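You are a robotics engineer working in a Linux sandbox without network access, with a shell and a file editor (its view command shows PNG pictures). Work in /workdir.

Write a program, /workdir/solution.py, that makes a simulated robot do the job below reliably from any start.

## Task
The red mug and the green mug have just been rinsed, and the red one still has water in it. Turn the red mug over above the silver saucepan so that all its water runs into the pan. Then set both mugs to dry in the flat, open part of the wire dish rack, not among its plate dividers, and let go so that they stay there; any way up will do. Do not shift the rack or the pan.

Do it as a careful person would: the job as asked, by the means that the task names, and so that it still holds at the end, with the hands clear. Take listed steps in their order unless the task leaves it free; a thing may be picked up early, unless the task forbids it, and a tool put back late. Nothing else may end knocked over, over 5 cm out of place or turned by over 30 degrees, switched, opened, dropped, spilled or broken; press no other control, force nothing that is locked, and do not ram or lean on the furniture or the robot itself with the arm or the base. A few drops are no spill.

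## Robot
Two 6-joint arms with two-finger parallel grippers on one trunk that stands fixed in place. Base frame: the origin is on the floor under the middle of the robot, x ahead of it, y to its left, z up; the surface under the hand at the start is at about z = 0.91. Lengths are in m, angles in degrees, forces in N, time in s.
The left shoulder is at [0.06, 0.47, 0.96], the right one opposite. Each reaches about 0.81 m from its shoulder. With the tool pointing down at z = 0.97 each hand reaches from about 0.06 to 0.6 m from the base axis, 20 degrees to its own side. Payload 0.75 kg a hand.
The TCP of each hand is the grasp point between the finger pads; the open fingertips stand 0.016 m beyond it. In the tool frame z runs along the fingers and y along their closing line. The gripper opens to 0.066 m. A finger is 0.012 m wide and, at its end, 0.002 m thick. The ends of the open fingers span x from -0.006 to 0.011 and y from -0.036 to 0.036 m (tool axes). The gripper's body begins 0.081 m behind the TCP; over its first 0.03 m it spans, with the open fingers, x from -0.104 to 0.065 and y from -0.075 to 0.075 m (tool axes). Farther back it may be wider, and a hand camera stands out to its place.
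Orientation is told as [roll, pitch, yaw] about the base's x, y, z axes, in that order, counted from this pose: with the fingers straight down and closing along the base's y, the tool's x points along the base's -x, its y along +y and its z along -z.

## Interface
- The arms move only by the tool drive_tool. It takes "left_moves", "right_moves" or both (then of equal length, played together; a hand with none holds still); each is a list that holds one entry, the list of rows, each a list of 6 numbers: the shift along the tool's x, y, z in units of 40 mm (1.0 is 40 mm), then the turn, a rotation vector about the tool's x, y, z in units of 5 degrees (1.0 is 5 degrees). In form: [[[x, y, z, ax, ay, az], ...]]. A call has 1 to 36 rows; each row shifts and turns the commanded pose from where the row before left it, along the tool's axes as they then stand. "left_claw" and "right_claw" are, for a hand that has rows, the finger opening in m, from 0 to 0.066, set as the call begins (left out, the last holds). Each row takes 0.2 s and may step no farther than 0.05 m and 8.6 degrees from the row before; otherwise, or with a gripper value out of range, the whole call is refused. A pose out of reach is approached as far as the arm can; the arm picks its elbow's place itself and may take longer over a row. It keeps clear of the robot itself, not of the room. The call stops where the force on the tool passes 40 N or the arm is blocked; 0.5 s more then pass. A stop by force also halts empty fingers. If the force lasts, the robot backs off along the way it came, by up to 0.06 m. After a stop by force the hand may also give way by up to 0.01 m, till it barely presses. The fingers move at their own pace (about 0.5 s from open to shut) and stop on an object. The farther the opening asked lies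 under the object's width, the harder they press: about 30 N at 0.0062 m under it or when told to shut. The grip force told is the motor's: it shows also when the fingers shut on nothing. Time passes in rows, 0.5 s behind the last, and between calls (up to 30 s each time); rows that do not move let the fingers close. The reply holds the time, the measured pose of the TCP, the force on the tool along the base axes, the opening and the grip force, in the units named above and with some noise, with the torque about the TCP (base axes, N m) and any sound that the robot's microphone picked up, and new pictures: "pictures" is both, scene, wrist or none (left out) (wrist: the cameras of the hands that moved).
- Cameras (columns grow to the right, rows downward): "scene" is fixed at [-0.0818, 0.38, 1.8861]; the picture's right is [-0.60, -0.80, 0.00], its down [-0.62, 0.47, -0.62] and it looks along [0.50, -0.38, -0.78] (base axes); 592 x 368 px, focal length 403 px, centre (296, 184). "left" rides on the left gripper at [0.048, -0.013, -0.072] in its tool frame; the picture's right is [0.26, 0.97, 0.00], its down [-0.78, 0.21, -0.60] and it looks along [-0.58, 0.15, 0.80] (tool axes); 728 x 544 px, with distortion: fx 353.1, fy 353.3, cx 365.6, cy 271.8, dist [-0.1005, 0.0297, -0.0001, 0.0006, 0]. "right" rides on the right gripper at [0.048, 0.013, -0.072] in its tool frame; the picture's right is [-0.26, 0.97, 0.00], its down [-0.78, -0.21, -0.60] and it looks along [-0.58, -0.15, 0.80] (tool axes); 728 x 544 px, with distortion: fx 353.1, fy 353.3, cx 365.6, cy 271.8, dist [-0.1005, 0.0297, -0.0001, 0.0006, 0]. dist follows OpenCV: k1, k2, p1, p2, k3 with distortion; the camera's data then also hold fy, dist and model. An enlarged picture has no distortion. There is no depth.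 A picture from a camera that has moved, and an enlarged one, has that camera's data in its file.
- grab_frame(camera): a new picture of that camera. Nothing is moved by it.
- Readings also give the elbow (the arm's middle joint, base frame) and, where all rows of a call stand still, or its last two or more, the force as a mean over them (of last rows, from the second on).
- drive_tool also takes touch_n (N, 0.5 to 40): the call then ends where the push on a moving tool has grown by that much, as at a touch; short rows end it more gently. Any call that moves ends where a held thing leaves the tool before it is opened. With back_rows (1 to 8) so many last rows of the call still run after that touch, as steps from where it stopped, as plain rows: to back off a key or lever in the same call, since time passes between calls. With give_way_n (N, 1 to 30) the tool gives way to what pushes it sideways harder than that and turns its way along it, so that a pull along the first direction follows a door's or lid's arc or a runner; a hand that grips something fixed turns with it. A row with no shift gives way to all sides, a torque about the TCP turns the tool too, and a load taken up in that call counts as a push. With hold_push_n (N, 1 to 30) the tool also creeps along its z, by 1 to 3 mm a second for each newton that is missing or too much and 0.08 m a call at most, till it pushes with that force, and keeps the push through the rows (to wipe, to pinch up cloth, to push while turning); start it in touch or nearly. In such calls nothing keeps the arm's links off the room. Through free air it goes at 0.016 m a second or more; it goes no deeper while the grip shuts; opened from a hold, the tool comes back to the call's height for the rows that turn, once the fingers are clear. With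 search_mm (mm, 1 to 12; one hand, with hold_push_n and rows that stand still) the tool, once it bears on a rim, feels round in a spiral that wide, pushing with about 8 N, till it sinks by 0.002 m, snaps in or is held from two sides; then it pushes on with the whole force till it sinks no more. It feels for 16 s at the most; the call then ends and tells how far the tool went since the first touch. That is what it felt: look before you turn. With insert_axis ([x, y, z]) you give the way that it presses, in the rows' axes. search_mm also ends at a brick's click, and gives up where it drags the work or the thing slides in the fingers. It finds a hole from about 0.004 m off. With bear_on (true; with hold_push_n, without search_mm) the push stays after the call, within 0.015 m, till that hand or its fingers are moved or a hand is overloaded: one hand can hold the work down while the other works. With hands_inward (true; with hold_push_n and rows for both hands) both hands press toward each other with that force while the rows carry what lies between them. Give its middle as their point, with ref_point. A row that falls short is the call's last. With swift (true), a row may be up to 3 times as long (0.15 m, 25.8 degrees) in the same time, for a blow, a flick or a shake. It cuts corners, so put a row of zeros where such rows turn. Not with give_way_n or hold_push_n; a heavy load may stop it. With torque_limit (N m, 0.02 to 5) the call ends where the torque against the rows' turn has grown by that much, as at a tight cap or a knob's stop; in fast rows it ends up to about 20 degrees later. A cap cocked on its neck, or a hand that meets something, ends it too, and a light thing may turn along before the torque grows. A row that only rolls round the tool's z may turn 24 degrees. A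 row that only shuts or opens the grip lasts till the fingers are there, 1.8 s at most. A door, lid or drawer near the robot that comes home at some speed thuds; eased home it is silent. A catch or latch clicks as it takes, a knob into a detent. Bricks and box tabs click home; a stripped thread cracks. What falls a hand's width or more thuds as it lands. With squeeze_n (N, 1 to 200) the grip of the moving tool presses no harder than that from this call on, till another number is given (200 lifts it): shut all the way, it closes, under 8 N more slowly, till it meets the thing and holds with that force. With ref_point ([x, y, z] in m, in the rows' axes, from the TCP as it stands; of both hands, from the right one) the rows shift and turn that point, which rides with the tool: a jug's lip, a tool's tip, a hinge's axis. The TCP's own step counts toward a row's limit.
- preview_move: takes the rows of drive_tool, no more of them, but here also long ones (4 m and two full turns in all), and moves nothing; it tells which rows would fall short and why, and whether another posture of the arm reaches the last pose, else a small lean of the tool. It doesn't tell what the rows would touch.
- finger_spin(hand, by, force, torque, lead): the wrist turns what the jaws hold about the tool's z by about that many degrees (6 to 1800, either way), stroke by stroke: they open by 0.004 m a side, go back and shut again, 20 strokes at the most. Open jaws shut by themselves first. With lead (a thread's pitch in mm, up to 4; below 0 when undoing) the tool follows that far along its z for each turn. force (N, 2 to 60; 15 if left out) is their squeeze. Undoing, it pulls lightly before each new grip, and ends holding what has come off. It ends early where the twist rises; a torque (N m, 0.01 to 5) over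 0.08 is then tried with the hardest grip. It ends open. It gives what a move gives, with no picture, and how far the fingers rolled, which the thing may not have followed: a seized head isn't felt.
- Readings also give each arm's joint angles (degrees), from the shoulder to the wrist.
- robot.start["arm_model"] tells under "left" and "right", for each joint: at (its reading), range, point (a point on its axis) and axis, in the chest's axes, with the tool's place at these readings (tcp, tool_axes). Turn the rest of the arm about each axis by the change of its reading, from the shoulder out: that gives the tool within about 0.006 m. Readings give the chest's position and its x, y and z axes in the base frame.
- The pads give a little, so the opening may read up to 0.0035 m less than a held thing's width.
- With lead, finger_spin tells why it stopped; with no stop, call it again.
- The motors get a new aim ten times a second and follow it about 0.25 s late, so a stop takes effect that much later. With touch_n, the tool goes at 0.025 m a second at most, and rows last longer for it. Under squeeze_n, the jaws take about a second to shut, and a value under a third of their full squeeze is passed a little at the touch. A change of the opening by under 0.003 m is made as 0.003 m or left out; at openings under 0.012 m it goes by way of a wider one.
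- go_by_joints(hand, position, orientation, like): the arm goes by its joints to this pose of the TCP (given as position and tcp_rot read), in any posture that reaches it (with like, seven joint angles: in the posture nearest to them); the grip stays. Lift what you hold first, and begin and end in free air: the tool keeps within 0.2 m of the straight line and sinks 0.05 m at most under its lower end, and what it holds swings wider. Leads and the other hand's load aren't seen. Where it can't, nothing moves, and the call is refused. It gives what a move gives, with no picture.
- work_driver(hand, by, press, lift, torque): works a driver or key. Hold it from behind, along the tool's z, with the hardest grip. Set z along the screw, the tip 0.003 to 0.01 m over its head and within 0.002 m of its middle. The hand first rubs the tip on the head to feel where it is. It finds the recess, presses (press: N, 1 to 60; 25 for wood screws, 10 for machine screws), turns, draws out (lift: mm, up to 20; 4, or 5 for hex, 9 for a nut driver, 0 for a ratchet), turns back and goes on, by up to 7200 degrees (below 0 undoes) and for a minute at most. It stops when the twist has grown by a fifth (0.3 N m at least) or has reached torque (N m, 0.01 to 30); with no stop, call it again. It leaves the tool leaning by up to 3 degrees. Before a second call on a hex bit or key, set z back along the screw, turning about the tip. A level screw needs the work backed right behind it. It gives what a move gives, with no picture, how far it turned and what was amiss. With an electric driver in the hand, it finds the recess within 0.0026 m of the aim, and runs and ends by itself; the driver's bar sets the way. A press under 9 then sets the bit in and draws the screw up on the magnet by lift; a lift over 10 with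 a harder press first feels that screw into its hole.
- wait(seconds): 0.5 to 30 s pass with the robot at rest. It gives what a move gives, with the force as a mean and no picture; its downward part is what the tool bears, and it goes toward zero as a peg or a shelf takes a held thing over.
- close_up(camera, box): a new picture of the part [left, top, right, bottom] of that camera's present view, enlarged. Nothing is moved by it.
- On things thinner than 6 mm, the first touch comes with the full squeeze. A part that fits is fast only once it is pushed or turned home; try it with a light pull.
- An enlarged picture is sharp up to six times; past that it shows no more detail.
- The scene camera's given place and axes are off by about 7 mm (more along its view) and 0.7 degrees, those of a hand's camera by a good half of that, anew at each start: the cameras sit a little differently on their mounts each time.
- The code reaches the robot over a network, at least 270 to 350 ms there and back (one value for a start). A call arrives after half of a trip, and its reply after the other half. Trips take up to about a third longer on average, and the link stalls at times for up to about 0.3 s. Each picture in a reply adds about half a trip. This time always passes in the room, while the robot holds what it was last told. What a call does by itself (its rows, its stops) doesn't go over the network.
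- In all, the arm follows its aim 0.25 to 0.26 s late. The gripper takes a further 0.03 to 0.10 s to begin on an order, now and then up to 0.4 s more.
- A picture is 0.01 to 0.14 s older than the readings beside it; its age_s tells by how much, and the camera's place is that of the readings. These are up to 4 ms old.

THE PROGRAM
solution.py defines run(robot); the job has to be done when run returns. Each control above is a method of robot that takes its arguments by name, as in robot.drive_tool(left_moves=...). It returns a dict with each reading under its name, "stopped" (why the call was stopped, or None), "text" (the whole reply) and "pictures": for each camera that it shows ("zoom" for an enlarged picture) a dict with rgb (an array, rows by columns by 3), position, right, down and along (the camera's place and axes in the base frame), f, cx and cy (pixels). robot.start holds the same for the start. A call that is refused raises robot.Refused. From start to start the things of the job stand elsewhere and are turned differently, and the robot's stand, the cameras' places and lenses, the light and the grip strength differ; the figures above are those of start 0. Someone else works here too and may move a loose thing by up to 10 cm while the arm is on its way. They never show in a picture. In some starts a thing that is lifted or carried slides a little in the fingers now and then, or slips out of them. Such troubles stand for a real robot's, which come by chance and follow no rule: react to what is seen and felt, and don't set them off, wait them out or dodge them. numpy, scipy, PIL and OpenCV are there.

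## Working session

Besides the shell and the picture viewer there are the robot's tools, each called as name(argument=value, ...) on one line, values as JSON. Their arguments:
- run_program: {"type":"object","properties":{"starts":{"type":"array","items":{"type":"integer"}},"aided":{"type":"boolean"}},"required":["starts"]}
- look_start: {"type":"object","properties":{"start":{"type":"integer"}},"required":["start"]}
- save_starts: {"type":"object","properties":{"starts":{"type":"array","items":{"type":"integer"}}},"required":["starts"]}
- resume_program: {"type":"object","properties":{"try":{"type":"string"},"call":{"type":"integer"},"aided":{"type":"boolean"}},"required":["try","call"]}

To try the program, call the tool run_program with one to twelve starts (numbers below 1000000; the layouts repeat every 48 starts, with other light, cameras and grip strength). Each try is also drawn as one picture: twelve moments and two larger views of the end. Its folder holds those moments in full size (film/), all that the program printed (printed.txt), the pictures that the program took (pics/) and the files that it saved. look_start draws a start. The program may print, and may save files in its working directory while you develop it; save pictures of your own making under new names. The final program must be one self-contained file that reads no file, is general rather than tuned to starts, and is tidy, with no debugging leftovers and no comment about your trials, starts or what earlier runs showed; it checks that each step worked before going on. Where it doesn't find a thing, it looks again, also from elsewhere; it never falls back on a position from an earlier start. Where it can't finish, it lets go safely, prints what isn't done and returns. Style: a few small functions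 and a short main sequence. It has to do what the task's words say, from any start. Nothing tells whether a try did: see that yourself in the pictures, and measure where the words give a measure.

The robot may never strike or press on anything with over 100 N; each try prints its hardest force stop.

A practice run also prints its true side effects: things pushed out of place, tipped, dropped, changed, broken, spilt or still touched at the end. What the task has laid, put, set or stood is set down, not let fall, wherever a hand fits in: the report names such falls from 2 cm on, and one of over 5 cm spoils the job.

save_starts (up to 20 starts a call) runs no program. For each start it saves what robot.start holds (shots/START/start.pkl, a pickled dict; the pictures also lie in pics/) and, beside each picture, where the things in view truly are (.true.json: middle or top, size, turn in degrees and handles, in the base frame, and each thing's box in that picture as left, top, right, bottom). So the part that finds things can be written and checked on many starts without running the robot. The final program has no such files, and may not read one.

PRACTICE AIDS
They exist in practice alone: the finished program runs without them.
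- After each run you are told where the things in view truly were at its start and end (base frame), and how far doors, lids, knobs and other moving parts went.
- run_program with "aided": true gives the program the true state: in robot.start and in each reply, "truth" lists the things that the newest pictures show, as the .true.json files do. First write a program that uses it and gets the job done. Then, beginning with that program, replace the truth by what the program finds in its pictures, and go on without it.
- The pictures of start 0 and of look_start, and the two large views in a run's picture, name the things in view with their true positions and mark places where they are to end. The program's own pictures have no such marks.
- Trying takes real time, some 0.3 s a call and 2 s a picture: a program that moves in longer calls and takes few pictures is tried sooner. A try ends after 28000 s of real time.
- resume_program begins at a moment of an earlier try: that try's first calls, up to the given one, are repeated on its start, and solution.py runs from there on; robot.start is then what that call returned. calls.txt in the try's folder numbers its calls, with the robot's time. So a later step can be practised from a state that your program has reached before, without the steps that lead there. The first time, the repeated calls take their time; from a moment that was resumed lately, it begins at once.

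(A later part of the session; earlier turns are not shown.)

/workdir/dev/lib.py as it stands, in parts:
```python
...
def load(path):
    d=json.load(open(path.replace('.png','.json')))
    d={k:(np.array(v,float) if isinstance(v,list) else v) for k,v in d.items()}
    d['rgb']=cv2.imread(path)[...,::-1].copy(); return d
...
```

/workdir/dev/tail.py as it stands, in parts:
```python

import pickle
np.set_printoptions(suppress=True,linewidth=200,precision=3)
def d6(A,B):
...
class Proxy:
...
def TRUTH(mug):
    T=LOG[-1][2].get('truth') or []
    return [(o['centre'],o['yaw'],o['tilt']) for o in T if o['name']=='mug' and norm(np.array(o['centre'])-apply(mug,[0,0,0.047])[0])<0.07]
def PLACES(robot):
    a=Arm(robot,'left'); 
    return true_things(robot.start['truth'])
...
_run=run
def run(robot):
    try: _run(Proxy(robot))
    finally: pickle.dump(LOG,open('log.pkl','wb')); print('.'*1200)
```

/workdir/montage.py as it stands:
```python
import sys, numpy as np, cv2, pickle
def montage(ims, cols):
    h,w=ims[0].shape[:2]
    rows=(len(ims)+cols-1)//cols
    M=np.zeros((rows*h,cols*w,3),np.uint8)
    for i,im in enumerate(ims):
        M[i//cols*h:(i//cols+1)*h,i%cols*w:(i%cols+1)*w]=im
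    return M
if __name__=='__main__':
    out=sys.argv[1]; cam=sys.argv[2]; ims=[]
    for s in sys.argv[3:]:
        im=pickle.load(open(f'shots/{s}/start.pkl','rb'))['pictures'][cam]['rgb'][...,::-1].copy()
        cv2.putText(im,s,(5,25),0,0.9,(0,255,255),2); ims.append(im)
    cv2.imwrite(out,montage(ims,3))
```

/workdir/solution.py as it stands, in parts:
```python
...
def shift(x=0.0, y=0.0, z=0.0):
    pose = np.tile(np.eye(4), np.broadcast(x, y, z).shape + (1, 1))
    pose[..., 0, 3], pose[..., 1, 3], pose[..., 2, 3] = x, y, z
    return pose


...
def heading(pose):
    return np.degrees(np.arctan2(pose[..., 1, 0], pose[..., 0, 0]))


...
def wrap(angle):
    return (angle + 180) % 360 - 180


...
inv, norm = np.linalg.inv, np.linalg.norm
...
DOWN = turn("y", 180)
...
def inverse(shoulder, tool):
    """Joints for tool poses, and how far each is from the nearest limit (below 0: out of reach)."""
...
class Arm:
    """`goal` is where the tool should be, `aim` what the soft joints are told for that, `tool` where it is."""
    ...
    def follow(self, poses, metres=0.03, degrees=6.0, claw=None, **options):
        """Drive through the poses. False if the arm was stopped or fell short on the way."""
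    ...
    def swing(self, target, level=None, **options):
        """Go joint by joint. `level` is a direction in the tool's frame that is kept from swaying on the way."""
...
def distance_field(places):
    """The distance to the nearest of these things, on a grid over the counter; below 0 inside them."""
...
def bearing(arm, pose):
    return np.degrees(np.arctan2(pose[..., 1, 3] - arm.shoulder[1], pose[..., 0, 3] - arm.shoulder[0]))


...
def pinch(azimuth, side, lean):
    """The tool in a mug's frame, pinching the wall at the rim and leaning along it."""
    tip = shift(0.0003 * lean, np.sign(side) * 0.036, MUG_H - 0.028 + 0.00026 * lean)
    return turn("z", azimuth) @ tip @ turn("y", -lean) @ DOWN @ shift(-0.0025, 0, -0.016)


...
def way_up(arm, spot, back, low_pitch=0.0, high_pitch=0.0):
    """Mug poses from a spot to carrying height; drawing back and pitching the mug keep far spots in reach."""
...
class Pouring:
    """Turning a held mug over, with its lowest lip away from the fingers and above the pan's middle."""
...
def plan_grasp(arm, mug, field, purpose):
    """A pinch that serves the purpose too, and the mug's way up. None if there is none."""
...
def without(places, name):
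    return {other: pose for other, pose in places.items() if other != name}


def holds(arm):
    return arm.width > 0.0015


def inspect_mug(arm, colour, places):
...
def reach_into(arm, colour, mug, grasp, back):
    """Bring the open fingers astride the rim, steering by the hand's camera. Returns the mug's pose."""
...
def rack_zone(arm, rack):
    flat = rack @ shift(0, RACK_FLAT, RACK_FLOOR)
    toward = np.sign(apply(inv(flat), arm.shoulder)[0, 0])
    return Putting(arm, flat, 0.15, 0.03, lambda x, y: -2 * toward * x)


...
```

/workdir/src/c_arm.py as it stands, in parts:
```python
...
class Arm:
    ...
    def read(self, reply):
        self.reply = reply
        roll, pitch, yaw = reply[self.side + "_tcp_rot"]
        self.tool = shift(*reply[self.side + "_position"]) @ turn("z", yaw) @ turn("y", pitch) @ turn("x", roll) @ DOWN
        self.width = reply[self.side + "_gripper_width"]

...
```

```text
truly, parts that move: crockery cupboard drawer slides from 0 (shut) to 487 (open) mm: 0 at the start, 0 to 0 on the way, 0 at the end; spray bottle trigger turns from 0 (shut) to 20 (open) degrees: -0 at the start, -0 to -0 on the way, -0 at the end; soap dispenser pump slides from 0 (shut) to 13 (open) mm: -0 at the start, -0 to -0 on the way, -0 at the end
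 w 0.0065 lag [-0.8 -0.8  0.6 -0.2 -0.   0.2] [-0.2  0.1  1.1 -0.6 -0.8  0.4] [([0.324, 0.153, 0.959], -69.0, 2)]
  hand up 90 193 [ 1.4 -2.5 -1.3 -0.7  1.5] w 0.0065 lag [-0.  -1.   0.6  0.3  0.1  0. ] [ 0.2 -1.7 -1.9 -0.9  0.1  0.7] [([0.325, 0.15, 1.106], -68.0, 2)]
put [1.5 1.5 1.6 2.7] [ 0.03  0.01 -9.24  0.    8.42 21.6 ]
  hand hover 77 194 [ 4.5 -4.7 -8.4 -0.7  3.1] w 0.0055 lag [ 5.   1.8  5.1 -0.2  0.5  0.1] [ 0.1 -2.   0.7  0.2 -2.2  0.5] [([0.741, 0.267, 1.125], 15.0, 24)]
   down -0.015 [ 0.3  0.7 15.1] [ -0.7  -1.4 -10.1] [-32.2, 10.7, -13.4]
   down -0.009 [1.3 0.7 8.7] [  0.2  -1.3 -10.5] [9.6, -3.3, 4.2]
   down -0.003 [1.8 0.8 1.9] [ 0.9 -0.7 -8.8] [15.3, -5.5, 8.0]
   down 0.003 [ 2.3 -0.6  0.9] [ 1.6 -1.6 -4.2] [24.4, -7.9, 12.4]
   down 0.009 [ 2.2 -1.8  0.4] [ 1.8 -2.3 -2.2] [27.1, -9.6, 13.2]
   down 0.015 [ 1.1 -1.1  0.7] [ 1.1 -1.1  0.7] [-13.9, 4.5, -2.0]
   down 0.021 [ 1.6 -2.1 -0.1] [ 1.6 -2.1  5.9] [17.6, -6.7, 14.2]
  hand down 87 193 [ 4.9 -5.2 -7.  -1.2  0.3] w 0.0055 lag [-5.8 -1.1 -2.7  0.1 -0.4  0.3] [ 0. -0. -0. -0. -0.  0.] [([0.751, 0.262, 0.99], 13.0, 10)]
  hand open 68 192 [11.  -8.1 -7.   5.8 -2.8] w 0.0307 lag [-3.5 -0.5 -0.1 -0.  -0.3  0.2] [ 0. -0. -0. -0. -0.  0.] [([0.751, 0.263, 0.982], 13.0, 0)]
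  placed [0.731 0.264 0.934] 28.0
................................................................................................................................................................................................................................................................................................................................................................................................................................................................................................................................................................................................................................................................................................................................................................................................................................................................................................................................................................................................................................................................................................................................................................................................................................................

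start 27: the program ran to its end; ended at 218 s after 108 calls; force stops 0; side effects: none; picture: runs/009_start27/film.png
truly, at the start (base frame, m): mug middle [0.323, 0.026, 0.957], turned 16.0 degrees; saucepan middle [0.64, -0.191, 0.977], turned -1.0 degrees; dish rack top [0.545, 0.182, 0.934], turned -92.0 degrees; mug middle [0.378, 0.177, 0.957], turned -69.0 degrees; mug middle [0.56, -0.51, 0.957], turned -120.0 degrees; tumbler middle [0.55, -0.375, 0.956], turned -90.0 degrees; mug middle [0.38, -0.768, 0.957], turned -90.0 degrees; teapot lid middle [0.6, -0.724, 1.039], turned -90.0 degrees; teapot middle [0.6, -0.72, 0.969], turned -90.0 degrees
truly, at the end (base frame, m): mug middle [0.551, 0.055, 0.981], turned 30.0 degrees; saucepan middle [0.635, -0.177, 0.977], turned -2.0 degrees; dish rack top [0.545, 0.182, 0.934], turned -92.0 degrees; mug middle [0.561, 0.304, 0.981], turned -38.0 degrees; mug middle [0.38, -0.768, 0.957], turned -90.0 degrees
truly, parts that move: kettle switch turns from 0 (shut) to 14 (open) degrees: 0 at the start, 0 to 0 on the way, 0 at the end; kettle lid turns from 0 (shut) to 82 (open) degrees: -0 at the start, -0 to -0 on the way, -0 at the end
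0.005 lag [-0.3 -2.1 -0.3  0.1 -0.1  0.1] [ 0.1  0.3  0.5 -0.5 -0.4  0.2] [([0.38, 0.184, 0.959], -61.0, 2)]
  hand up 76 214 [-4.4 -1.4 -0.1 -1.6 -1. ] w 0.0046 lag [-1.7 -0.9  2.1 -0.2  0.3  0.1] [ 0.4 -2.  -2.3 -0.5 -0.5  0.5] [([0.373, 0.189, 1.105], -63.0, 1)]
put [1.7 1.9 2.1 2.7] [-0.14 -0.01  3.31  0.01  0.    4.89]
  hand hover 85 213 [-4.6 -1.7  0.5 -1.9 -0.4] w 0.0046 lag [-0.2  1.3  2.7 -0.   0.5 -0.2] [-0.1  0.3 -0.5 -0.2  0.1 -0. ] [([0.547, 0.314, 1.11], -34.0, 7)]
   down -0.015 [-0.3 -1.4 11.2] [-2.   1.3 -5.5] [-21.7, 9.1, -13.1]
   down -0.009 [ 1.6 -2.  10.7] [-0.2  0.7 -0. ] [5.5, -2.0, 4.4]
   down -0.003 [ 1.4 -4.8  4.5] [ 0.  -2.8  0.2] [13.9, -7.6, 12.3]
   down 0.003 [ 1.  -6.3  3.1] [ 0.1 -4.9  2.2] [18.7, -10.4, 15.8]
   down 0.009 [ 0.6 -6.1  3.3] [ 0.1 -5.4  2.8] [18.6, -10.3, 16.5]
   down 0.015 [ 0.5 -6.1  3.2] [ 0.5 -6.1  3.2] [17.6, -9.9, 16.7]
   down 0.021 [ 0.7 -6.1  3. ] [ 0.7 -6.1  9. ] [16.0, -9.1, 19.5]
  hand down 88 214 [-2.1 -2.   2.4  2.2 -4.5] w 0.0046 lag [-3.9 -5.7 -8.3  0.4 -1.2  0.2] [-0.  0. -0. -0.  0. -0.] [([0.561, 0.304, 0.981], -38.0, 0)]
  hand open 98 213 [-0.  -6.8  7.5  1.5 -4.6] w 0.0297 lag [-2.8 -1.3 -2.7 -0.  -0.4 -0.1] [-0.  0. -0. -0.  0. -0.] [([0.561, 0.304, 0.981], -38.0, 0)]
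  placed [0.543 0.322 0.934] -38.0
................................................................................................................................................................................................................................................................................................................................................................................................................................................................................................................................................................................................................................................................................................................................................................................................................................................................................................................................................................................................................................................................................................................................................................................................................................................

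start 35: the program ran to its end; ended at 287 s after 136 calls; force stops 0; side effects: none; picture: runs/009_start35/film.png
truly, at the start (base frame, m): mug middle [0.422, -0.056, 0.957], turned 95.0 degrees; saucepan middle [0.689, -0.248, 0.977], turned 13.0 degrees; dish rack top [0.739, 0.149, 0.934], turned 92.0 degrees; mug middle [0.396, 0.234, 0.957], turned -29.0 degrees; tumbler middle [0.6, -0.475, 0.956], turned -90.0 degrees; mug middle [0.61, -0.61, 0.957], turned -120.0 degrees
truly, at the end (base frame, m): mug middle [0.741, 0.18, 0.981], turned 17.0 degrees; saucepan middle [0.696, -0.262, 0.977], turned 18.0 degrees; mug middle [0.719, 0.296, 0.981], turned 29.0 degrees; mug middle [0.43, -0.868, 0.957], turned -90.0 degrees
truly, parts that move: soap dispenser pump slides from 0 (shut) to 13 (open) mm: -0 at the start, -0 to -0 on the way, -0 at the end
2.5 -0.6  2.4 -0.5  0.1  0.2] [ 0.1 -2.5 -2.3 -0.  -0.2  0.1] [([0.327, 0.157, 1.113], 104.0, 4)]
put [1.  1.  1.2 2.8] [  0.04   0.01 -11.25   0.03  12.    20.1 ]
  hand hover 77 196 [-2.   0.2  4.6 -2.3  4.6] w 0.0052 lag [-0.5  1.2 -0.3 -0.3  0.   0.1] [ 0.2 -0.9 -0.2 -0.  -1.2  0.6] [([0.702, 0.215, 1.139], 47.0, 26)]
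   down -0.015 [ 1.5 -0.8 14.7] [-0.2 -2.3 -8.7] [-25.8, 11.8, -8.7]
   down -0.009 [ 1.8 -0.2  6.6] [  0.1  -1.7 -10.8] [8.7, -4.7, 4.3]
   down -0.003 [ 2.8 -0.5 -5.7] [  1.5  -1.7 -15. ] [14.1, -7.2, 4.5]
   down 0.003 [ 2.3 -0.8 -6.5] [  1.4  -1.6 -10.7] [-12.1, 5.9, -4.3]
   down 0.009 [  1.6  -0.4 -10.2] [  1.2  -0.8 -12.3] [-17.3, 8.3, -7.8]
   down 0.015 [  1.1  -0.  -10.3] [  1.1  -0.  -10.3] [5.5, -3.1, 3.3]
   down 0.021 [  2.   -1.2 -11.2] [ 2.  -1.2 -5.2] [23.8, -11.5, 12.2]
   down 0.027 [  1.8  -1.7 -11.6] [ 1.8 -1.7  0.4] [20.6, -9.4, 13.2]
   down 0.033 [  1.8  -1.7 -11.7] [ 1.8 -1.7  6.3] [19.6, -8.8, 15.2]
  hand down 60 195 [-2.8 -0.3  5.3 -3.6  2.7] w 0.0052 lag [-6.3 -0.2 -2.5 -0.1 -0.6  0.3] [ 0. -0. -0. -0. -0.  0.] [([0.735, 0.2, 0.992], 45.0, 18)]
  hand open 33 190 [ 21.5 -29.9 -17.8  13.9 -16. ] w 0.0302 lag [-4.2 -0.5 -1.4  0.  -0.2  0.4] [ 0. -0. -0. -0. -0.  0.] [([0.738, 0.194, 0.99], 33.0, 14)]
  placed [0.727 0.188 0.934] 47.0
................................................................................................................................................................................................................................................................................................................................................................................................................................................................................................................................................................................................................................................................................................................................................................................................................................................................................................................................................................................................................................................................................................................................................................................................................................................

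start 40: the program ran to its end; ended at 218 s after 98 calls; force stops 0; side effects: none; picture: runs/009_start40/film.png
truly, at the start (base frame, m): mug middle [0.331, -0.078, 0.957], turned -47.0 degrees; saucepan middle [0.514, -0.298, 0.977], turned -11.0 degrees; dish rack top [0.552, 0.064, 0.934], turned -87.0 degrees; mug middle [0.312, 0.133, 0.957], turned -143.0 degrees; tumbler middle [0.55, -0.475, 0.956], turned -90.0 degrees; mug middle [0.56, -0.61, 0.957], turned -120.0 degrees; mug middle [0.38, -0.868, 0.957], turned -90.0 degrees
truly, at the end (base frame, m): mug middle [0.547, -0.086, 0.981], turned -119.0 degrees; saucepan middle [0.514, -0.298, 0.977], turned -11.0 degrees; dish rack top [0.552, 0.064, 0.934], turned -87.0 degrees; mug middle [0.553, 0.148, 0.981], turned -98.0 degrees; mug middle [0.38, -0.868, 0.957], turned -90.0 degrees
2] [ 0.2 -0.   0.2 -0.3 -0.4 -0.1] [([0.312, 0.133, 0.957], -143.0, 0)]
  hand shut 72 173 [ 2.8 -2.1 -0.4  0.2 -0.6] w 0.0048 lag [ 0.7  0.6  0.  -0.2 -0.2 -0.7] [ 0.2 -0.   0.2 -0.3 -0.4 -0.1] [([0.307, 0.135, 0.958], -150.0, 1)]
  hand up 81 178 [ 3.6 -2.4 -1.7  2.3  0. ] w 0.0045 lag [-0.4 -0.7  0.9 -0.2  0.4  0.3] [ 0.4 -0.1 -0.6 -0.8 -0.1  0.3] [([0.307, 0.137, 1.104], -151.0, 3)]
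put [2.5 1.7 2.  2.7] [-0.1   0.   57.64  0.    0.   15.62]
  hand hover 65 178 [ 3.1 -2.3 -1.5  2.6 -0.1] w 0.0045 lag [ 2.2 -0.   2.1 -0.5  1.1  0.8] [ 0.4 -0.1 -0.6 -0.8 -0.1  0.3] [([0.536, 0.157, 1.114], -99.0, 14)]
   down -0.015 [ 1.3 -1.  12.4] [-0.3 -1.5 -5.4] [-25.0, 15.4, -14.3]
   down -0.009 [ 2.4 -1.4  8.6] [ 0.8 -1.9 -3.2] [5.0, -2.5, 3.7]
   down -0.003 [ 3.  -0.7  5.2] [ 1.7 -1.   0.1] [8.1, -5.5, 9.7]
   down 0.003 [ 2.9 -0.6  5.1] [ 2.1 -0.8  3.7] [18.8, -12.1, 19.1]
   down 0.009 [ 2.8 -0.8  5.2] [ 2.4 -0.9  4.5] [-4.6, 3.7, 3.5]
  hand down 73 172 [ 2.6 -2.8 -0.8  0.5  0.5] w 0.0045 lag [-3.2 -2.  -4.7  0.6 -0.3 -0.1] [ 0.1 -0.  -0.1 -0.2 -0.   0.1] [([0.553, 0.148, 0.981], -98.0, 0)]
  hand open 88 173 [ 2.7 -2.9 -0.9  0.4  0.6] w 0.0294 lag [-3.2 -2.  -4.9  0.6 -0.3 -0.1] [ 0.1 -0.  -0.1 -0.2 -0.   0.1] [([0.553, 0.148, 0.981], -98.0, 0)]
  placed [0.552 0.169 0.934] -92.0
................................................................................................................................................................................................................................................................................................................................................................................................................................................................................................................................................................................................................................................................................................................................................................................................................................................................................................................................................................................................................................................................................................................................................................................................................................................

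start 44: the program ran to its end; ended at 286 s after 136 calls; force stops 0; side effects: none; picture: runs/009_start44/film.png
truly, at the start (base frame, m): mug middle [0.351, -0.101, 0.957], turned 134.0 degrees; saucepan middle [0.664, -0.207, 0.977], turned 7.0 degrees; dish rack top [0.746, 0.172, 0.934], turned 88.0 degrees; mug middle [0.38, 0.184, 0.957], turned -72.0 degrees; tumbler middle [0.6, -0.425, 0.956], turned -90.0 degrees; mug middle [0.61, -0.56, 0.957], turned -120.0 degrees; mug middle [0.43, -0.818, 0.957], turned -90.0 degrees
truly, at the end (base frame, m): mug middle [0.732, 0.182, 0.981], turned -95.0 degrees; saucepan middle [0.664, -0.207, 0.977], turned 7.0 degrees; dish rack top [0.746, 0.172, 0.934], turned 88.0 degrees; mug middle [0.741, 0.306, 0.981], turned 4.0 degrees; mug middle [0.43, -0.818, 0.957], turned -90.0 degrees
truly, parts that move: crockery cupboard drawer slides from 0 (shut) to 487 (open) mm: 0 at the start, 0 to 0 on the way, 0 at the end; soap dispenser pump slides from 0 (shut) to 13 (open) mm: -0 at the start, -0 to -0 on the way, -0 at the end
  0.2 -0.8 -0.3 -0.1  0. ] [ 0.1 -1.2 -1.  -0.8 -0.3  0.4] [([0.326, 0.09, 0.958], 178.0, 2)]
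  hand up 51 193 [ 3.5  3.4 -2.   1.6 -1. ] w 0.0052 lag [ 2.1  1.1  2.   0.1 -0.1 -0.2] [ 0.2 -2.  -2.3 -1.3 -0.1  0.2] [([0.292, 0.131, 1.104], 178.0, 1)]
put [1.2 1.3 1.  2.8] [  0.04   0.01 -10.29   0.03  12.    19.51]
  hand hover 67 194 [ 2.8  4.5 -1.8  0.3 -1.5] w 0.0052 lag [-3.2  0.3 -3.  -0.2 -0.5 -0.2] [ 0.3 -0.7 -0.6 -0.1 -0.8  0.2] [([0.705, 0.208, 1.13], -74.0, 21)]
   down -0.015 [ 1.1  1.1 13.4] [ -1.1  -2.1 -11.8] [-28.5, 11.2, -10.7]
   down -0.009 [1.3 1.5 3.9] [ -1.   -1.7 -15.3] [13.9, -7.3, 2.9]
   down -0.003 [ 1.5 -1.   0.2] [ -0.3  -3.4 -10.4] [26.7, -12.9, 12.1]
   down 0.003 [ 0.7 -2.7 -0.7] [-0.5 -4.3 -5.8] [21.2, -10.8, 9.9]
   down 0.009 [ 0.9 -2.7 -0.6] [ 0.3 -3.5 -3.2] [-8.7, 3.1, -1.6]
   down 0.015 [ 0.6 -2.7 -0.8] [ 0.6 -2.7 -0.8] [24.8, -11.6, 14.4]
   down 0.021 [-0.2 -2.7 -1.2] [-0.2 -2.7  4.8] [13.7, -8.2, 14.0]
  hand down 68 195 [ 3.8  4.1  0.8  3.7 -3.3] w 0.0052 lag [-4.3 -2.2 -2.5  0.3 -0.2  0.5] [ 0. -0. -0. -0. -0.  0.] [([0.738, 0.195, 0.989], -73.0, 12)]
  hand open 62 192 [21.1  6.3 -5.   8.3  4.6] w 0.0302 lag [-4.  -0.5 -0.9 -0.3 -0.5  0.7] [ 0. -0. -0. -0. -0.  0.] [([0.733, 0.181, 0.983], -96.0, 3)]
  placed [0.738 0.212 0.934] -74.0
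................................................................................................................................................................................................................................................................................................................................................................................................................................................................................................................................................................................................................................................................................................................................................................................................................................................................................................................................................................................................................................................................................................................................................................................................................................................

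start 45: the program ran to its end; ended at 231 s after 109 calls; force stops 1, the hardest at 40 N; side effects: none; picture: runs/009_start45/film.png
truly, at the start (base frame, m): mug middle [0.383, 0.036, 0.957], turned 171.0 degrees; saucepan middle [0.623, -0.292, 0.977], turned 179.0 degrees; dish rack top [0.587, 0.05, 0.934], turned -90.0 degrees; mug middle [0.385, 0.202, 0.957], turned 37.0 degrees; tumbler middle [0.6, -0.525, 0.956], turned -90.0 degrees; mug middle [0.61, -0.66, 0.957], turned -120.0 degrees
truly, at the end (base frame, m): mug middle [0.596, -0.082, 0.981], turned -167.0 degrees; saucepan middle [0.623, -0.292, 0.977], turned 179.0 degrees; dish rack top [0.587, 0.05, 0.934], turned -90.0 degrees; mug middle [0.588, 0.173, 0.981], turned 34.0 degrees; mug middle [0.43, -0.918, 0.957], turned -90.0 degrees
02, 0.957], 37.0, 0)]
  hand shut 64 203 [ 7.4 -5.8  1.6  3.1 -3.2] w 0.0059 lag [ 1.3  0.7  1.4 -0.   0.5 -0.2] [ 0.5  0.2 -0.  -0.9  0.1  0.7] [([0.396, 0.202, 0.958], 25.0, 4)]
  hand up 65 203 [ 6.6 -5.6  2.5  3.  -2.3] w 0.0059 lag [-0.7 -0.9 -0.1  0.1  0.   0.2] [ 0.4 -1.8 -2.1 -0.4 -0.3  0.4] [([0.395, 0.198, 1.107], 23.0, 3)]
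put [1.7 1.5 1.9 2.7] [-0.12 -0.   14.98  0.01  0.28 13.75]
  hand hover 78 203 [ 6.8 -5.7  2.3  2.7 -2.4] w 0.0059 lag [-2.6 -0.4 -3.4  0.3 -0.6 -0.2] [ 0.6 -0.3 -0.9 -0.5 -0.5  0.4] [([0.577, 0.189, 1.12], 35.0, 14)]
   down -0.015 [ 1.8 -0.5 17.8] [-2.9 -3.  -5. ] [-26.9, 17.0, -14.6]
   down -0.009 [ 2.5 -1.5 12.1] [-2.3 -4.  -4.7] [6.2, -5.9, 4.0]
   down -0.003 [ 2.8 -3.4  6.1] [-0.9 -5.2 -2.7] [20.1, -16.2, 15.6]
   down 0.003 [ 1.6 -4.3  5.6] [-0.9 -5.5  1.7] [13.5, -12.6, 13.0]
   down 0.009 [ 0.9 -5.   4.7] [-0.3 -5.6  2.8] [18.6, -15.9, 16.4]
   down 0.015 [-0.3 -4.7  4.9] [-0.3 -4.7  4.9] [-7.7, 5.4, 0.7]
  hand down 57 208 [ 9.2 -7.7  1.8  1.5 -3.9] w 0.0059 lag [-3.  -4.6 -4.   0.3 -0.7  0.7] [ 0. -0. -0. -0. -0.  0.] [([0.596, 0.176, 0.983], 34.0, 6)]
  hand open 58 202 [-5.5 -2.3  2.9 -5.7 -0.9] w 0.0299 lag [-1.5 -3.9 -2.4  0.1 -0.4  0.4] [ 0. -0. -0. -0. -0.  0.] [([0.588, 0.173, 0.981], 34.0, 0)]
  placed [0.586 0.17  0.934] 47.0
................................................................................................................................................................................................................................................................................................................................................................................................................................................................................................................................................................................................................................................................................................................................................................................................................................................................................................................................................................................................................................................................................................................................................................................................................................................
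```

```bash
cd /workdir; f(){ grep -v "   down\|\.\.\.\.\." runs/009_start$1/printed.txt | sed -E 's/lag \[[^]]*\] \[[^]]*\]//; s/  +/ /g' | cut -c1-170; }; echo 14; f 14 | head -24; echo 9; f 9 | tail -n +14 | grep -v green | sed -n '1,4p;15,24p'; grep -h "STOP\|SOUND" runs/009_start*/printed.txt | cut -c1-220
```

```text
14
inspect red 0.70 97 214 [ 0.363 -0.031] -38.0 0.32
plan [ 2.1 2.5 1.5 2.5 2.2 2.6 4.3 4.4 12.5] [ 60.69 0.93 24.14 0.03 -70.29 -20.25 109.74 45.63 0. ]
 stage 0 74 197 [-1. -3.9 3. 0.3 -0.9] [ 0.365 -0.032 0.913] 0.9
 stage 1 81 198 [ 0.8 0.3 -0.6 0.7 -0.1] [ 0.365 -0.031 0.912] 1.4
 at [ 0.6 0.2 2.6 -0.3 -0.1 -0.1]
 hand open 56 202 [ 2. -0.1 2.3 1.1 -0.2] w 0.042 [([0.381, -0.042, 0.957], -36.0, 0)]
 hand shut 60 205 [-1.2 -1.8 2.7 1. -0.9] w 0.0059 [([0.379, -0.039, 0.958], -32.0, 1)]
SOUND 73.4 ['heard: thud, thud']
STOP right stopped in row 9 (right hand): the held thing left the tool; the commanded pose is now the measured one []
 hand up 3 199 [-1. -1.9 0. -0.1 -0.2] w 0.0 []
pour [2.2 2.5 1.5 2.5] [-73.79 -24.9 112.22 42.55 0. ]
 hand tilt 52 0 199 [ 0. 0. 0. -0. -0.] w 0.0 []
 hand tilt 68 0 199 [-0. 0. 0. -0. 0.] w 0.0 []
 hand tilt 102 0 199 [ 0. 0. 0. -0. 0.] w 0.0 []
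 hand tilt 145 0 198 [-0. 0. 0. 0. -0.] w 0.0 []
 hand back 0 199 [ 0. -0. 0. 0. -0.] w 0.0 []
put [ 0.8 0.5 -5.9 2.9] [-0.11 0.02 2.19 0. 12. 22.62]
put [2.6 3.5 2.4 2.7] [-0.03 0.01 23.47 0.02 0. 12.77]
 hand hover 0 199 [ 0. 0. -0. -0. 0.] w 0.0 []
 hand down 12 200 [ 6.1 4.3 -0.6 1.3 0.9] w 0.0 []
 hand open 12 199 [ 1.5 -4.6 -1.7 -2.1 -5.7] w 0.03 []
 placed [0.315 0.094 0.91 ] -65.0
inspect green 0.89 165 213 [0.319 0.2 ] -18.0 0.17
plan [1.8 1.4 1.7 2.7 2. 2.6 6.5 1.8 2. ] [-14.51 -0.91 34.82 0. 0.14 0.02 -10.45 0. 9.07 23.67]
9
 hand back 62 185 [ 0.5 -0.2 -0.6 6.6 -0.1] w 0.0049 [([0.463, -0.265, 1.111], 151.0, 10)]
put [ 0.3 0.3 -3.2 2.9] [ 0.13 -0. 9.43 0.07 12. 21.01]
put [10.1 6.2 2.1 2.7] [ -0.03 -0.09 -30.32 0. 0. 16.83]
 hand hover 64 181 [ 1.8 -0. -1.4 5.9 -1.8] w 0.0046 [([0.356, 0.051, 1.115], -157.0, 24)]
put [1.9 2.4 2.2 2.7] [-0.12 0.01 -6.46 0. 0. 13.88]
 hand hover 98 214 [-4.8 -6.3 -3.3 4. 2.4] w 0.0043 [([0.59, 0.333, 1.109], 110.0, 17)]
 hand down 91 214 [-6.2 -6.6 -2.2 1.7 3.1] w 0.0043 [([0.605, 0.33, 0.983], 110.0, 4)]
 hand open 89 213 [ -9.4 -12.3 -3.9 -0. -0. ] w 0.0302 [([0.609, 0.331, 0.981], 108.0, 0)]
 placed [0.601 0.316 0.934] 129.0
inspect red 0.70 110 214 [0.392 0.062] -156.0 0.39
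plan [2.2 1.6 2. 2.7 2.2 2.6 5.7 5.5 9.2] [30.27 0.81 21.09 0.01 0.02 -0. 46.39 0. 0. 14.5 ]
 stage 0 110 176 [-1.2 -3.9 5.3 0.5 -1.8] [0.394 0.069 0.915] 1.8
 stage 1 2 176 [1.8 2.7 0. 0.1 0.1] [0.393 0.066 0.915] 1.8
 at [ 0. -0.2 -0.8 -0. -0.3 -0.1]
SOUND 73.4 ['heard: thud, thud']
STOP right stopped in row 9 (right hand): the held thing left the tool; the commanded pose is now the measured one []
STOP left stopped in row 7 (left hand): the held thing left the tool; the commanded pose is now the measured one []
STOP left None ['left hand out of reach, approached as far as the arm can: row 1 (row 1: the arm is stretched; short by 0.0 m and 4.0 degrees)']
STOP right None ['right hand out of reach, approached as far as the arm can: row 1 (row 1: the arm is stretched; short by 0.0 m and 3.0 degrees)']
STOP right stopped in row 2 (right hand): the force on the tool passed its limit at 40 N (the readings are from after the stop); the commanded pose is now the measured one []
```

View /workdir/runs/009_start14/film.png

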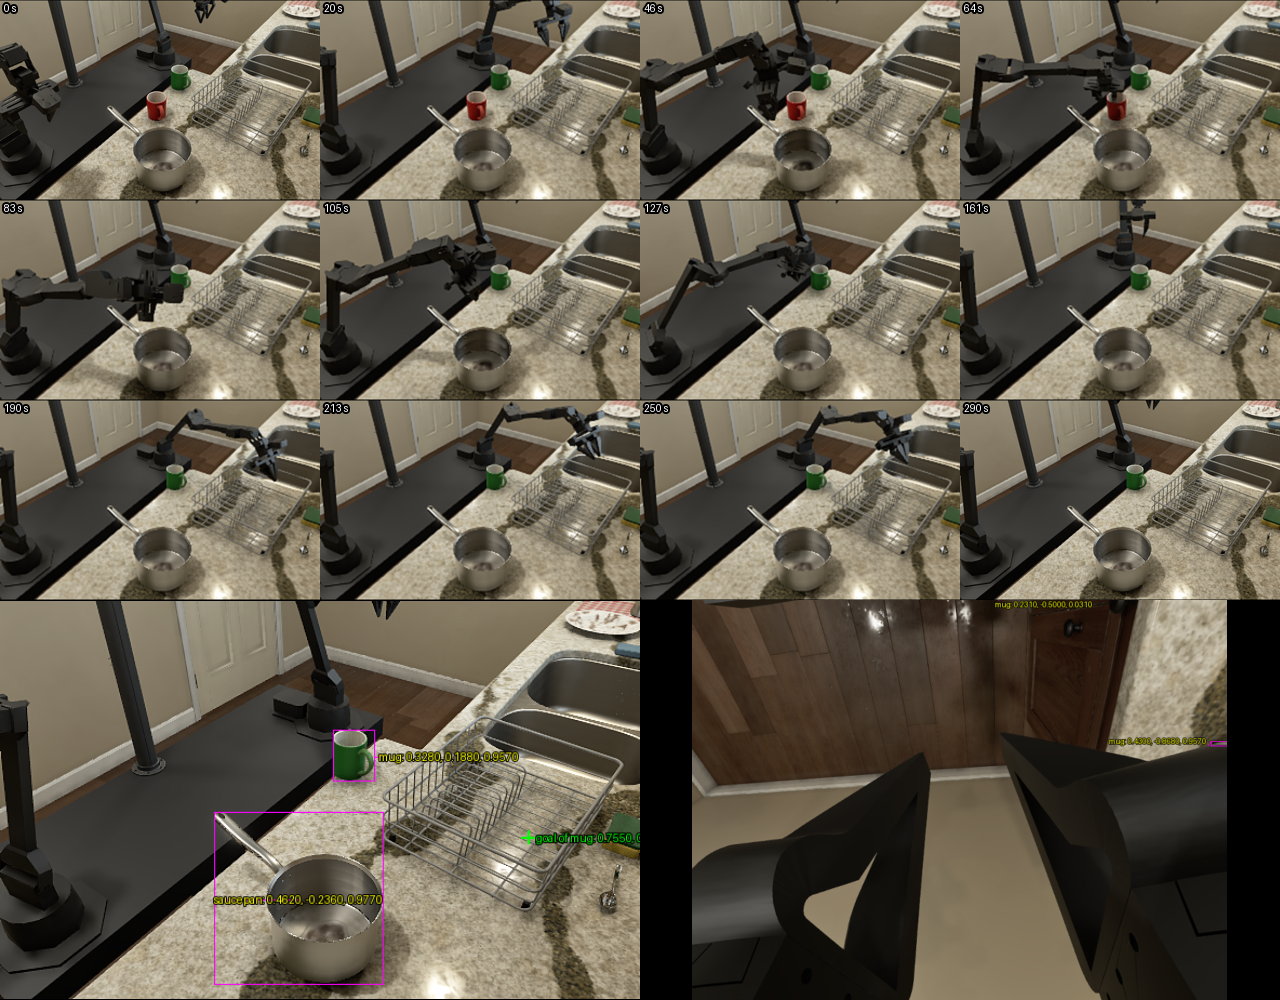

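```bash
cd /workdir; cat > /tmp/t.py <<'E'
exec(open('/workdir/dev/lib.py').read())
L=pickle.load(open('runs/009_start14/log.pkl','rb'))
for i,(n,k,r) in enumerate(L):
    if r.get('stopped') :
        for j in range(i-2,i+2):
            n,k,r=L[j]; s='right' if j<60 else 'left'
            print(j,n,len(k.get(s+'_moves',[[]])[0]),r.get('t'),r.get(s+'_position'),r.get(s+'_gripper_width'),r.get(s+'_gripper_force'),r.get(s+'_wrist_force'),[(o['centre'],o['tilt']) for o in r.get('truth',[]) if o['name']=='mug'][:2])
for s in (0,2,4,8,9,14,18,27,35,40,44,45):
    L=pickle.load(open(f'runs/009_start{s}/log.pkl','rb'))
    print(s,[max(r.get(h+'_gripper_force',0) for n,k,r in L) for h in('left','right')],end=' ')
E
python3 /tmp/t.py; echo; for s in 0 2 4 8 9 18 27 35 40 44 45; do echo -n "$s: "; grep "  hand" runs/009_start$s/printed.txt | grep -v "open" | sed -E 's/  hand ([a-z]+( [0-9]+)?) [0-9]+ [0-9]+ .* w ([0-9.]+) .*/\1 \3/; s/0\.00//; s/tilt /t/' | tr '\n' ','; echo; done | cut -c1-260
```

```text
30 drive_tool 4 69.8 [0.3323, -0.0459, 0.9987] 0.0059 26.1 [-2.8, -1.4, 1.0] [([0.379, -0.039, 0.958], 1), ([0.346, 0.198, 0.957], 0)]
31 grab_frame 0 None None None None None [([0.379, -0.039, 0.958], 1), ([0.346, 0.198, 0.957], 0)]
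32 drive_tool 12 73.4 [0.3245, -0.0555, 1.0908] 0.0 17.9 [3.5, 4.3, 3.4] [([0.147, -0.331, 0.08], 82), ([0.346, 0.198, 0.957], 0)]
33 grab_frame 0 None None None None None [([0.176, -0.532, 0.043], 71), ([0.346, 0.198, 0.957], 0)]
81 drive_tool 4 176.3 [0.2944, 0.1854, 1.0017] 0.0067 26.1 [-1.6, 3.2, 2.3] [([0.231, -0.5, 0.031], 89), ([0.343, 0.199, 0.96], 3)]
82 grab_frame 0 None None None None None [([0.231, -0.5, 0.031], 89), ([0.343, 0.199, 0.96], 3)]
83 drive_tool 12 179.4 [0.2941, 0.1828, 1.0666] 0.0 18.1 [-0.2, -0.3, 0.7] [([0.231, -0.5, 0.031], 89), ([0.328, 0.188, 0.957], 0)]
84 grab_frame 0 None None None None None [([0.231, -0.5, 0.031], 89), ([0.328, 0.188, 0.957], 0)]
0 [30.7, 30.7] 2 [33.5, 33.4] 4 [33.5, 33.6] 8 [33.4, 33.7] 9 [31.6, 31.4] 14 [26.1, 26.1] 18 [22.6, 22.8] 27 [33.4, 33.6] 35 [33.6, 33.6] 40 [33.3, 33.4] 44 [33.5, 33.6] 45 [33.7, 33.7] 
0: shut 65,up 65,t52 65,t68 65,t102 63,t145 63,back 61,hover 61,down 63,shut 38,up 38,hover 38,down 4,shut 5,up 5,hover 5,down 5,
2: shut 55,up 53,t52 5,t68 5,t102 5,t145 5,back 5,hover 5,down 48,shut 5,up 53,hover 53,down 5,shut 46,up 46,hover 46,down 46,
4: shut 6,up 6,t52 6,t68 6,t102 6,t145 6,back 52,hover 52,down 54,shut 64,up 64,hover 64,down 66,shut 64,up 64,hover 64,down 6,
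8: shut 66,up 66,t52 66,t68 66,t102 66,t145 66,back 66,hover 66,down 66,shut 59,up 59,hover 59,down 59,shut 59,up 59,hover 59,down 59,
9: shut 54,up 51,t52 51,t68 51,t102 51,t145 51,back 49,hover 46,down 38,shut 51,up 46,hover 43,down 43,shut 51,up 51,hover 51,down 49,
18: shut 53,up 44,t52 38,t68 38,t102 38,t145 36,back 36,hover 36,down 36,shut 53,up 53,hover 44,down 44,shut 65,up 65,hover 55,down 55,
27: shut 59,up 59,t52 56,t68 56,t102 53,t145 53,back 53,hover 53,down 53,shut 5,up 46,hover 46,down 46,
35: shut 58,up 56,t52 56,t68 52,t102 52,t145 52,back 52,hover 52,down 52,shut 64,up 64,hover 64,down 64,shut 58,up 52,hover 52,down 52,
40: shut 48,up 48,t52 48,t68 48,t102 48,t145 48,back 48,hover 48,down 51,shut 48,up 45,hover 45,down 45,
44: shut 58,up 55,t52 55,t68 55,t102 52,t145 52,back 52,hover 52,down 55,shut 52,up 52,hover 52,down 52,shut 52,up 52,hover 52,down 52,
45: shut 55,up 55,t52 53,t68 52,t102 52,t145 52,back 51,hover 51,down 52,shut 59,up 59,hover 59,down 59,
```

```bash
cd /workdir; python3 - <<'E'
s=open('dev/tail.py').read()
s=s.replace("import pickle\n","import pickle,builtins\n_out=open('out.txt','w')\ndef print(*a,**k): builtins.print(*a,file=_out,flush=True,**k)\n")
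s=s.replace("; print('.'*1200)","")
s=s.replace("def run(robot):\n    try: _run(Proxy(robot))","def run(robot):\n    try: globals().get('experiment',_run)(Proxy(robot))")
open('dev/tail.py','w').write(s)
E
cat > dev/exp_slip.py <<'E'
def experiment(robot):
    left, right = Arm(robot, "left"), Arm(robot, "right")
    places = PLACES(robot)
    for arm,other,colour in ((right,left,'red'),(left,right,'green')):
        other.swing(other.aside)
        purpose=Pouring(right, places["pan"]) if colour=='red' else rack_zone(left,places['rack'])
        places[colour] = inspect_mug(arm, colour, places)
        grasp, back = plan_grasp(arm, places[colour], distance_field(without(places, colour)), purpose)
        mug = reach_into(arm, colour, places[colour], grasp, back)
        arm.follow([arm.goal] * 4, claw=0.0)
        base=arm.goal
        for z in list(np.arange(0.008,0.15,0.008))+[0.15]*6:
            ok=arm.follow([shift(z=z)@base])
            print('z %.3f'%z,arm.reply['t'],((arm.tool-base)[:3,3]*1000).round(),arm.width,arm.reply[arm.side+'_gripper_force'],TRUTH(arm.tool@inv(grasp)))
            if not ok: break
        if ok:
            arm.follow([shift(z=0.02)@base,base],metres=0.01); arm.follow([base]*3,claw=0.03); arm.follow([shift(z=0.15)@base])
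        robot.grab_frame(camera='scene')
E
cat src/*.py dev/tail.py dev/exp_slip.py > solution.py
```

```text
(no output)
```

run_program(starts=[14], aided=true)

```text
start 14: the program ran to its end; ended at 107 s after 64 calls; force stops 0; side effects: mug was let fall 4 cm into its place; picture: runs/010_start14/film.png
truly, at the start (base frame, m): mug middle [0.381, -0.042, 0.957], turned -36.0 degrees; saucepan middle [0.462, -0.236, 0.977], turned 173.0 degrees; dish rack top [0.755, 0.188, 0.934], turned 85.0 degrees; mug middle [0.346, 0.198, 0.957], turned -17.0 degrees; tumbler middle [0.6, -0.475, 0.956], turned -90.0 degrees; mug middle [0.61, -0.61, 0.957], turned -120.0 degrees
truly, at the end (base frame, m): mug middle [0.374, -0.037, 0.957], turned -32.0 degrees; saucepan middle [0.462, -0.236, 0.977], turned 173.0 degrees; dish rack top [0.755, 0.188, 0.934], turned 85.0 degrees; mug middle [0.341, 0.169, 0.957], turned -13.0 degrees; dish rack middle [0.672, 0.196, 0.973], turned 85.0 degrees; mug middle [0.43, -0.868, 0.957], turned -90.0 degrees
```

```bash
cd /workdir; cut -c1-150 runs/010_start14/out.txt
```

```text
inspect red 0.70 99 214 [ 0.363 -0.031] -38.0 0.31
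  stage 0 74 194 [-1.5 -4.3  3.7  1.1 -0.9] [ 0.364 -0.031  0.914] 1.4
  stage 1 74 196 [ 0.9  0.5 -1.2  0.5 -0.1] [ 0.364 -0.03   0.913] 1.9
  at [ 0.6  0.9  2.8 -0.3  0.   0. ]
z 0.008 28.6 [-2. -2. -0.] 0.0059 25.9 [([0.375, -0.041, 0.958], -32.0, 2)]
z 0.016 29.6 [-2. -2.  6.] 0.0059 26.7 [([0.375, -0.041, 0.963], -32.0, 3)]
z 0.024 30.7 [-2. -1. 13.] 0.0059 25.5 [([0.375, -0.041, 0.97], -32.0, 3)]
z 0.032 31.7 [-2. -0. 20.] 0.0059 26.5 [([0.375, -0.041, 0.977], -32.0, 3)]
z 0.040 32.7 [-2. -0. 29.] 0.0059 25.7 [([0.375, -0.04, 0.986], -32.0, 3)]
z 0.048 33.8 [-3. -1. 35.] 0.0059 25.9 [([0.374, -0.04, 0.992], -32.0, 3)]
z 0.056 34.8 [-3.  0. 44.] 0.0059 26.0 [([0.375, -0.039, 1.001], -32.0, 3)]
z 0.064 35.8 [-2.  0. 54.] 0.0059 26.2 [([0.375, -0.039, 1.011], -32.0, 3)]
z 0.072 36.9 [-3.  1. 65.] 0.0059 26.2 [([0.375, -0.038, 1.022], -32.0, 3)]
z 0.080 37.9 [-3.  0. 74.] 0.0059 25.8 [([0.375, -0.038, 1.032], -32.0, 3)]
z 0.088 38.9 [-4. -0. 82.] 0.0059 25.6 [([0.374, -0.039, 1.039], -32.0, 3)]
z 0.096 39.9 [-3.  0. 92.] 0.0059 26.4 [([0.375, -0.039, 1.049], -32.0, 3)]
z 0.104 40.9 [ -4.  -0. 100.] 0.0059 26.4 [([0.374, -0.039, 1.057], -32.0, 3)]
z 0.112 42.0 [ -3.   0. 108.] 0.0059 26.0 [([0.375, -0.039, 1.066], -32.0, 3)]
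z 0.120 43.0 [ -3.  -1. 115.] 0.0059 25.5 [([0.375, -0.039, 1.073], -32.0, 3)]
z 0.128 44.0 [ -2.   0. 123.] 0.0059 25.8 [([0.376, -0.039, 1.08], -32.0, 3)]
z 0.136 45.0 [ -3.  -0. 131.] 0.0059 25.9 [([0.375, -0.039, 1.088], -32.0, 3)]
z 0.144 46.0 [ -2.  -0. 139.] 0.0059 26.0 [([0.376, -0.039, 1.097], -32.0, 3)]
z 0.150 47.1 [ -2.   0. 146.] 0.0059 26.1 [([0.376, -0.038, 1.103], -32.0, 3)]
z 0.150 48.1 [ -2.   1. 146.] 0.0059 26.0 [([0.376, -0.038, 1.103], -32.0, 3)]
z 0.150 49.2 [ -2.   1. 146.] 0.0059 25.9 [([0.376, -0.038, 1.103], -32.0, 3)]
z 0.150 50.2 [ -2.   1. 146.] 0.0059 25.9 [([0.376, -0.038, 1.104], -32.0, 3)]
z 0.150 51.2 [ -2.   1. 146.] 0.0059 25.7 [([0.376, -0.038, 1.104], -32.0, 3)]
z 0.150 52.2 [ -2.   1. 146.] 0.0059 25.8 [([0.376, -0.037, 1.104], -32.0, 3)]
inspect green 0.88 168 213 [0.319 0.2  ] -18.0 0.17
  stage 0 119 187 [-2.  -1.8 -2.3 -0.3 -0.6] [0.322 0.204 0.908] 0.7
  stage 1 77 185 [1.5 0.7 0.9 0.4 0.1] [0.323 0.205 0.909] 0.6
  at [-0.9  0.4 -1.3  0.1 -0.4 -0.4]
z 0.008 98.4 [1. 3. 1.] 0.0063 26.3 [([0.344, 0.199, 0.958], -13.0, 0)]
z 0.016 99.4 [-1.  4.  3.] 0.0061 26.0 [([0.342, 0.2, 0.959], -12.0, 0)]
z 0.024 100.4 [-1.  3.  9.] 0.0061 26.1 [([0.342, 0.2, 0.965], -12.0, 1)]
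z 0.032 101.5 [-1.  2. 15.] 0.0061 25.8 [([0.342, 0.199, 0.971], -12.0, 1)]
z 0.040 102.5 [-1.  2. 21.] 0.0061 25.7 [([0.342, 0.198, 0.978], -12.0, 1)]
z 0.048 103.5 [-1.  0. 28.] 0.0061 26.0 [([0.342, 0.198, 0.984], -12.0, 1)]
z 0.056 104.5 [-0. -1. 35.] 0.0061 25.9 [([0.343, 0.196, 0.991], -12.0, 1)]
z 0.064 105.5 [ 0. -1. 45.] 0.0078 0.1 [([0.345, 0.178, 0.968], -14.0, 10)]
STOP left stopped in row 1 (left hand): the held thing left the tool; the commanded pose is now the measured one []
z 0.072 106.8 [ 0. -1. 49.] 0.0 18.0 [([0.341, 0.169, 0.957], -13.0, 0)]
```

```bash
cd /workdir; cat > dev/exp_slip.py <<'E'
def experiment(robot):
    left, right = Arm(robot, "left"), Arm(robot, "right")
    places = PLACES(robot)
    for arm,other,colour in ((left,right,'green'),(right,left,'red')):
        other.swing(other.aside)
        for lean in (0,30,0,30,15):
            places[colour] = mug = inspect_mug(arm, colour, places)
            best=None
            for az in (0,20,-20,40,-40):
                for side in (1,-1):
                    g=pinch(bearing(arm,mug)+az-heading(mug),side,lean)
                    if abs(wrap(heading(g@DOWN)+side*(90+lean/3)))>50+lean/3 and inverse(arm.shoulder,(way_up(arm,mug,0)@g))[1].min()>0:
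                        sc=(mug@g)[0,3]
                        if best is None or sc>best[0]: best=sc,g
            if best is None: continue
            grasp=best[1]
            mug = reach_into(arm, colour, places[colour], grasp, 0)
            arm.follow([arm.goal] * 4, claw=0.0)
            base=arm.goal; T0=TRUTH(mug)
            print('LIFT',colour,lean,arm.reply['t'],T0,'fingers',((base-mug)[:2,3]*1000).round())
            ok=True
            for z in (0.03,0.06,0.09,0.12,0.15,0.15,0.02):
                ok=arm.follow([shift(z=z)@base],metres=0.015)
                print('LIFT  z %.3f'%z,arm.reply['t'],((arm.tool-base)[2,3]*1000).round(),arm.width,arm.reply[arm.side+'_gripper_force'],TRUTH(arm.tool@inv(grasp)))
                if not ok or not holds(arm): break
            if ok and holds(arm):
                arm.follow([shift(z=-0.004)@base],metres=0.01); arm.follow([arm.goal]*3,claw=0.03)
            arm.follow([shift(z=0.15)@base],claw=0.03)
            r=robot.grab_frame(camera='scene'); print('LIFT end',[(o['centre'],o['tilt']) for o in r['truth'] if o['name']=='mug' and o['centre'][1]>-0.4])
E
cat src/*.py dev/tail.py dev/exp_slip.py > solution.py
```

```text
(no output)
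```

run_program(starts=[14], aided=true)

```text
start 14: the program ran to its end; ended at 266 s after 177 calls; force stops 0; side effects: none; picture: runs/011_start14/film.png
truly, at the start (base frame, m): mug middle [0.381, -0.042, 0.957], turned -36.0 degrees; saucepan middle [0.462, -0.236, 0.977], turned 173.0 degrees; dish rack top [0.755, 0.188, 0.934], turned 85.0 degrees; mug middle [0.346, 0.198, 0.957], turned -17.0 degrees; tumbler middle [0.6, -0.475, 0.956], turned -90.0 degrees; mug middle [0.61, -0.61, 0.957], turned -120.0 degrees
truly, at the end (base frame, m): mug middle [0.386, -0.02, 0.957], turned -26.0 degrees; saucepan middle [0.462, -0.236, 0.977], turned 173.0 degrees; dish rack top [0.755, 0.188, 0.934], turned 85.0 degrees; mug middle [0.324, 0.175, 0.957], turned -25.0 degrees
```

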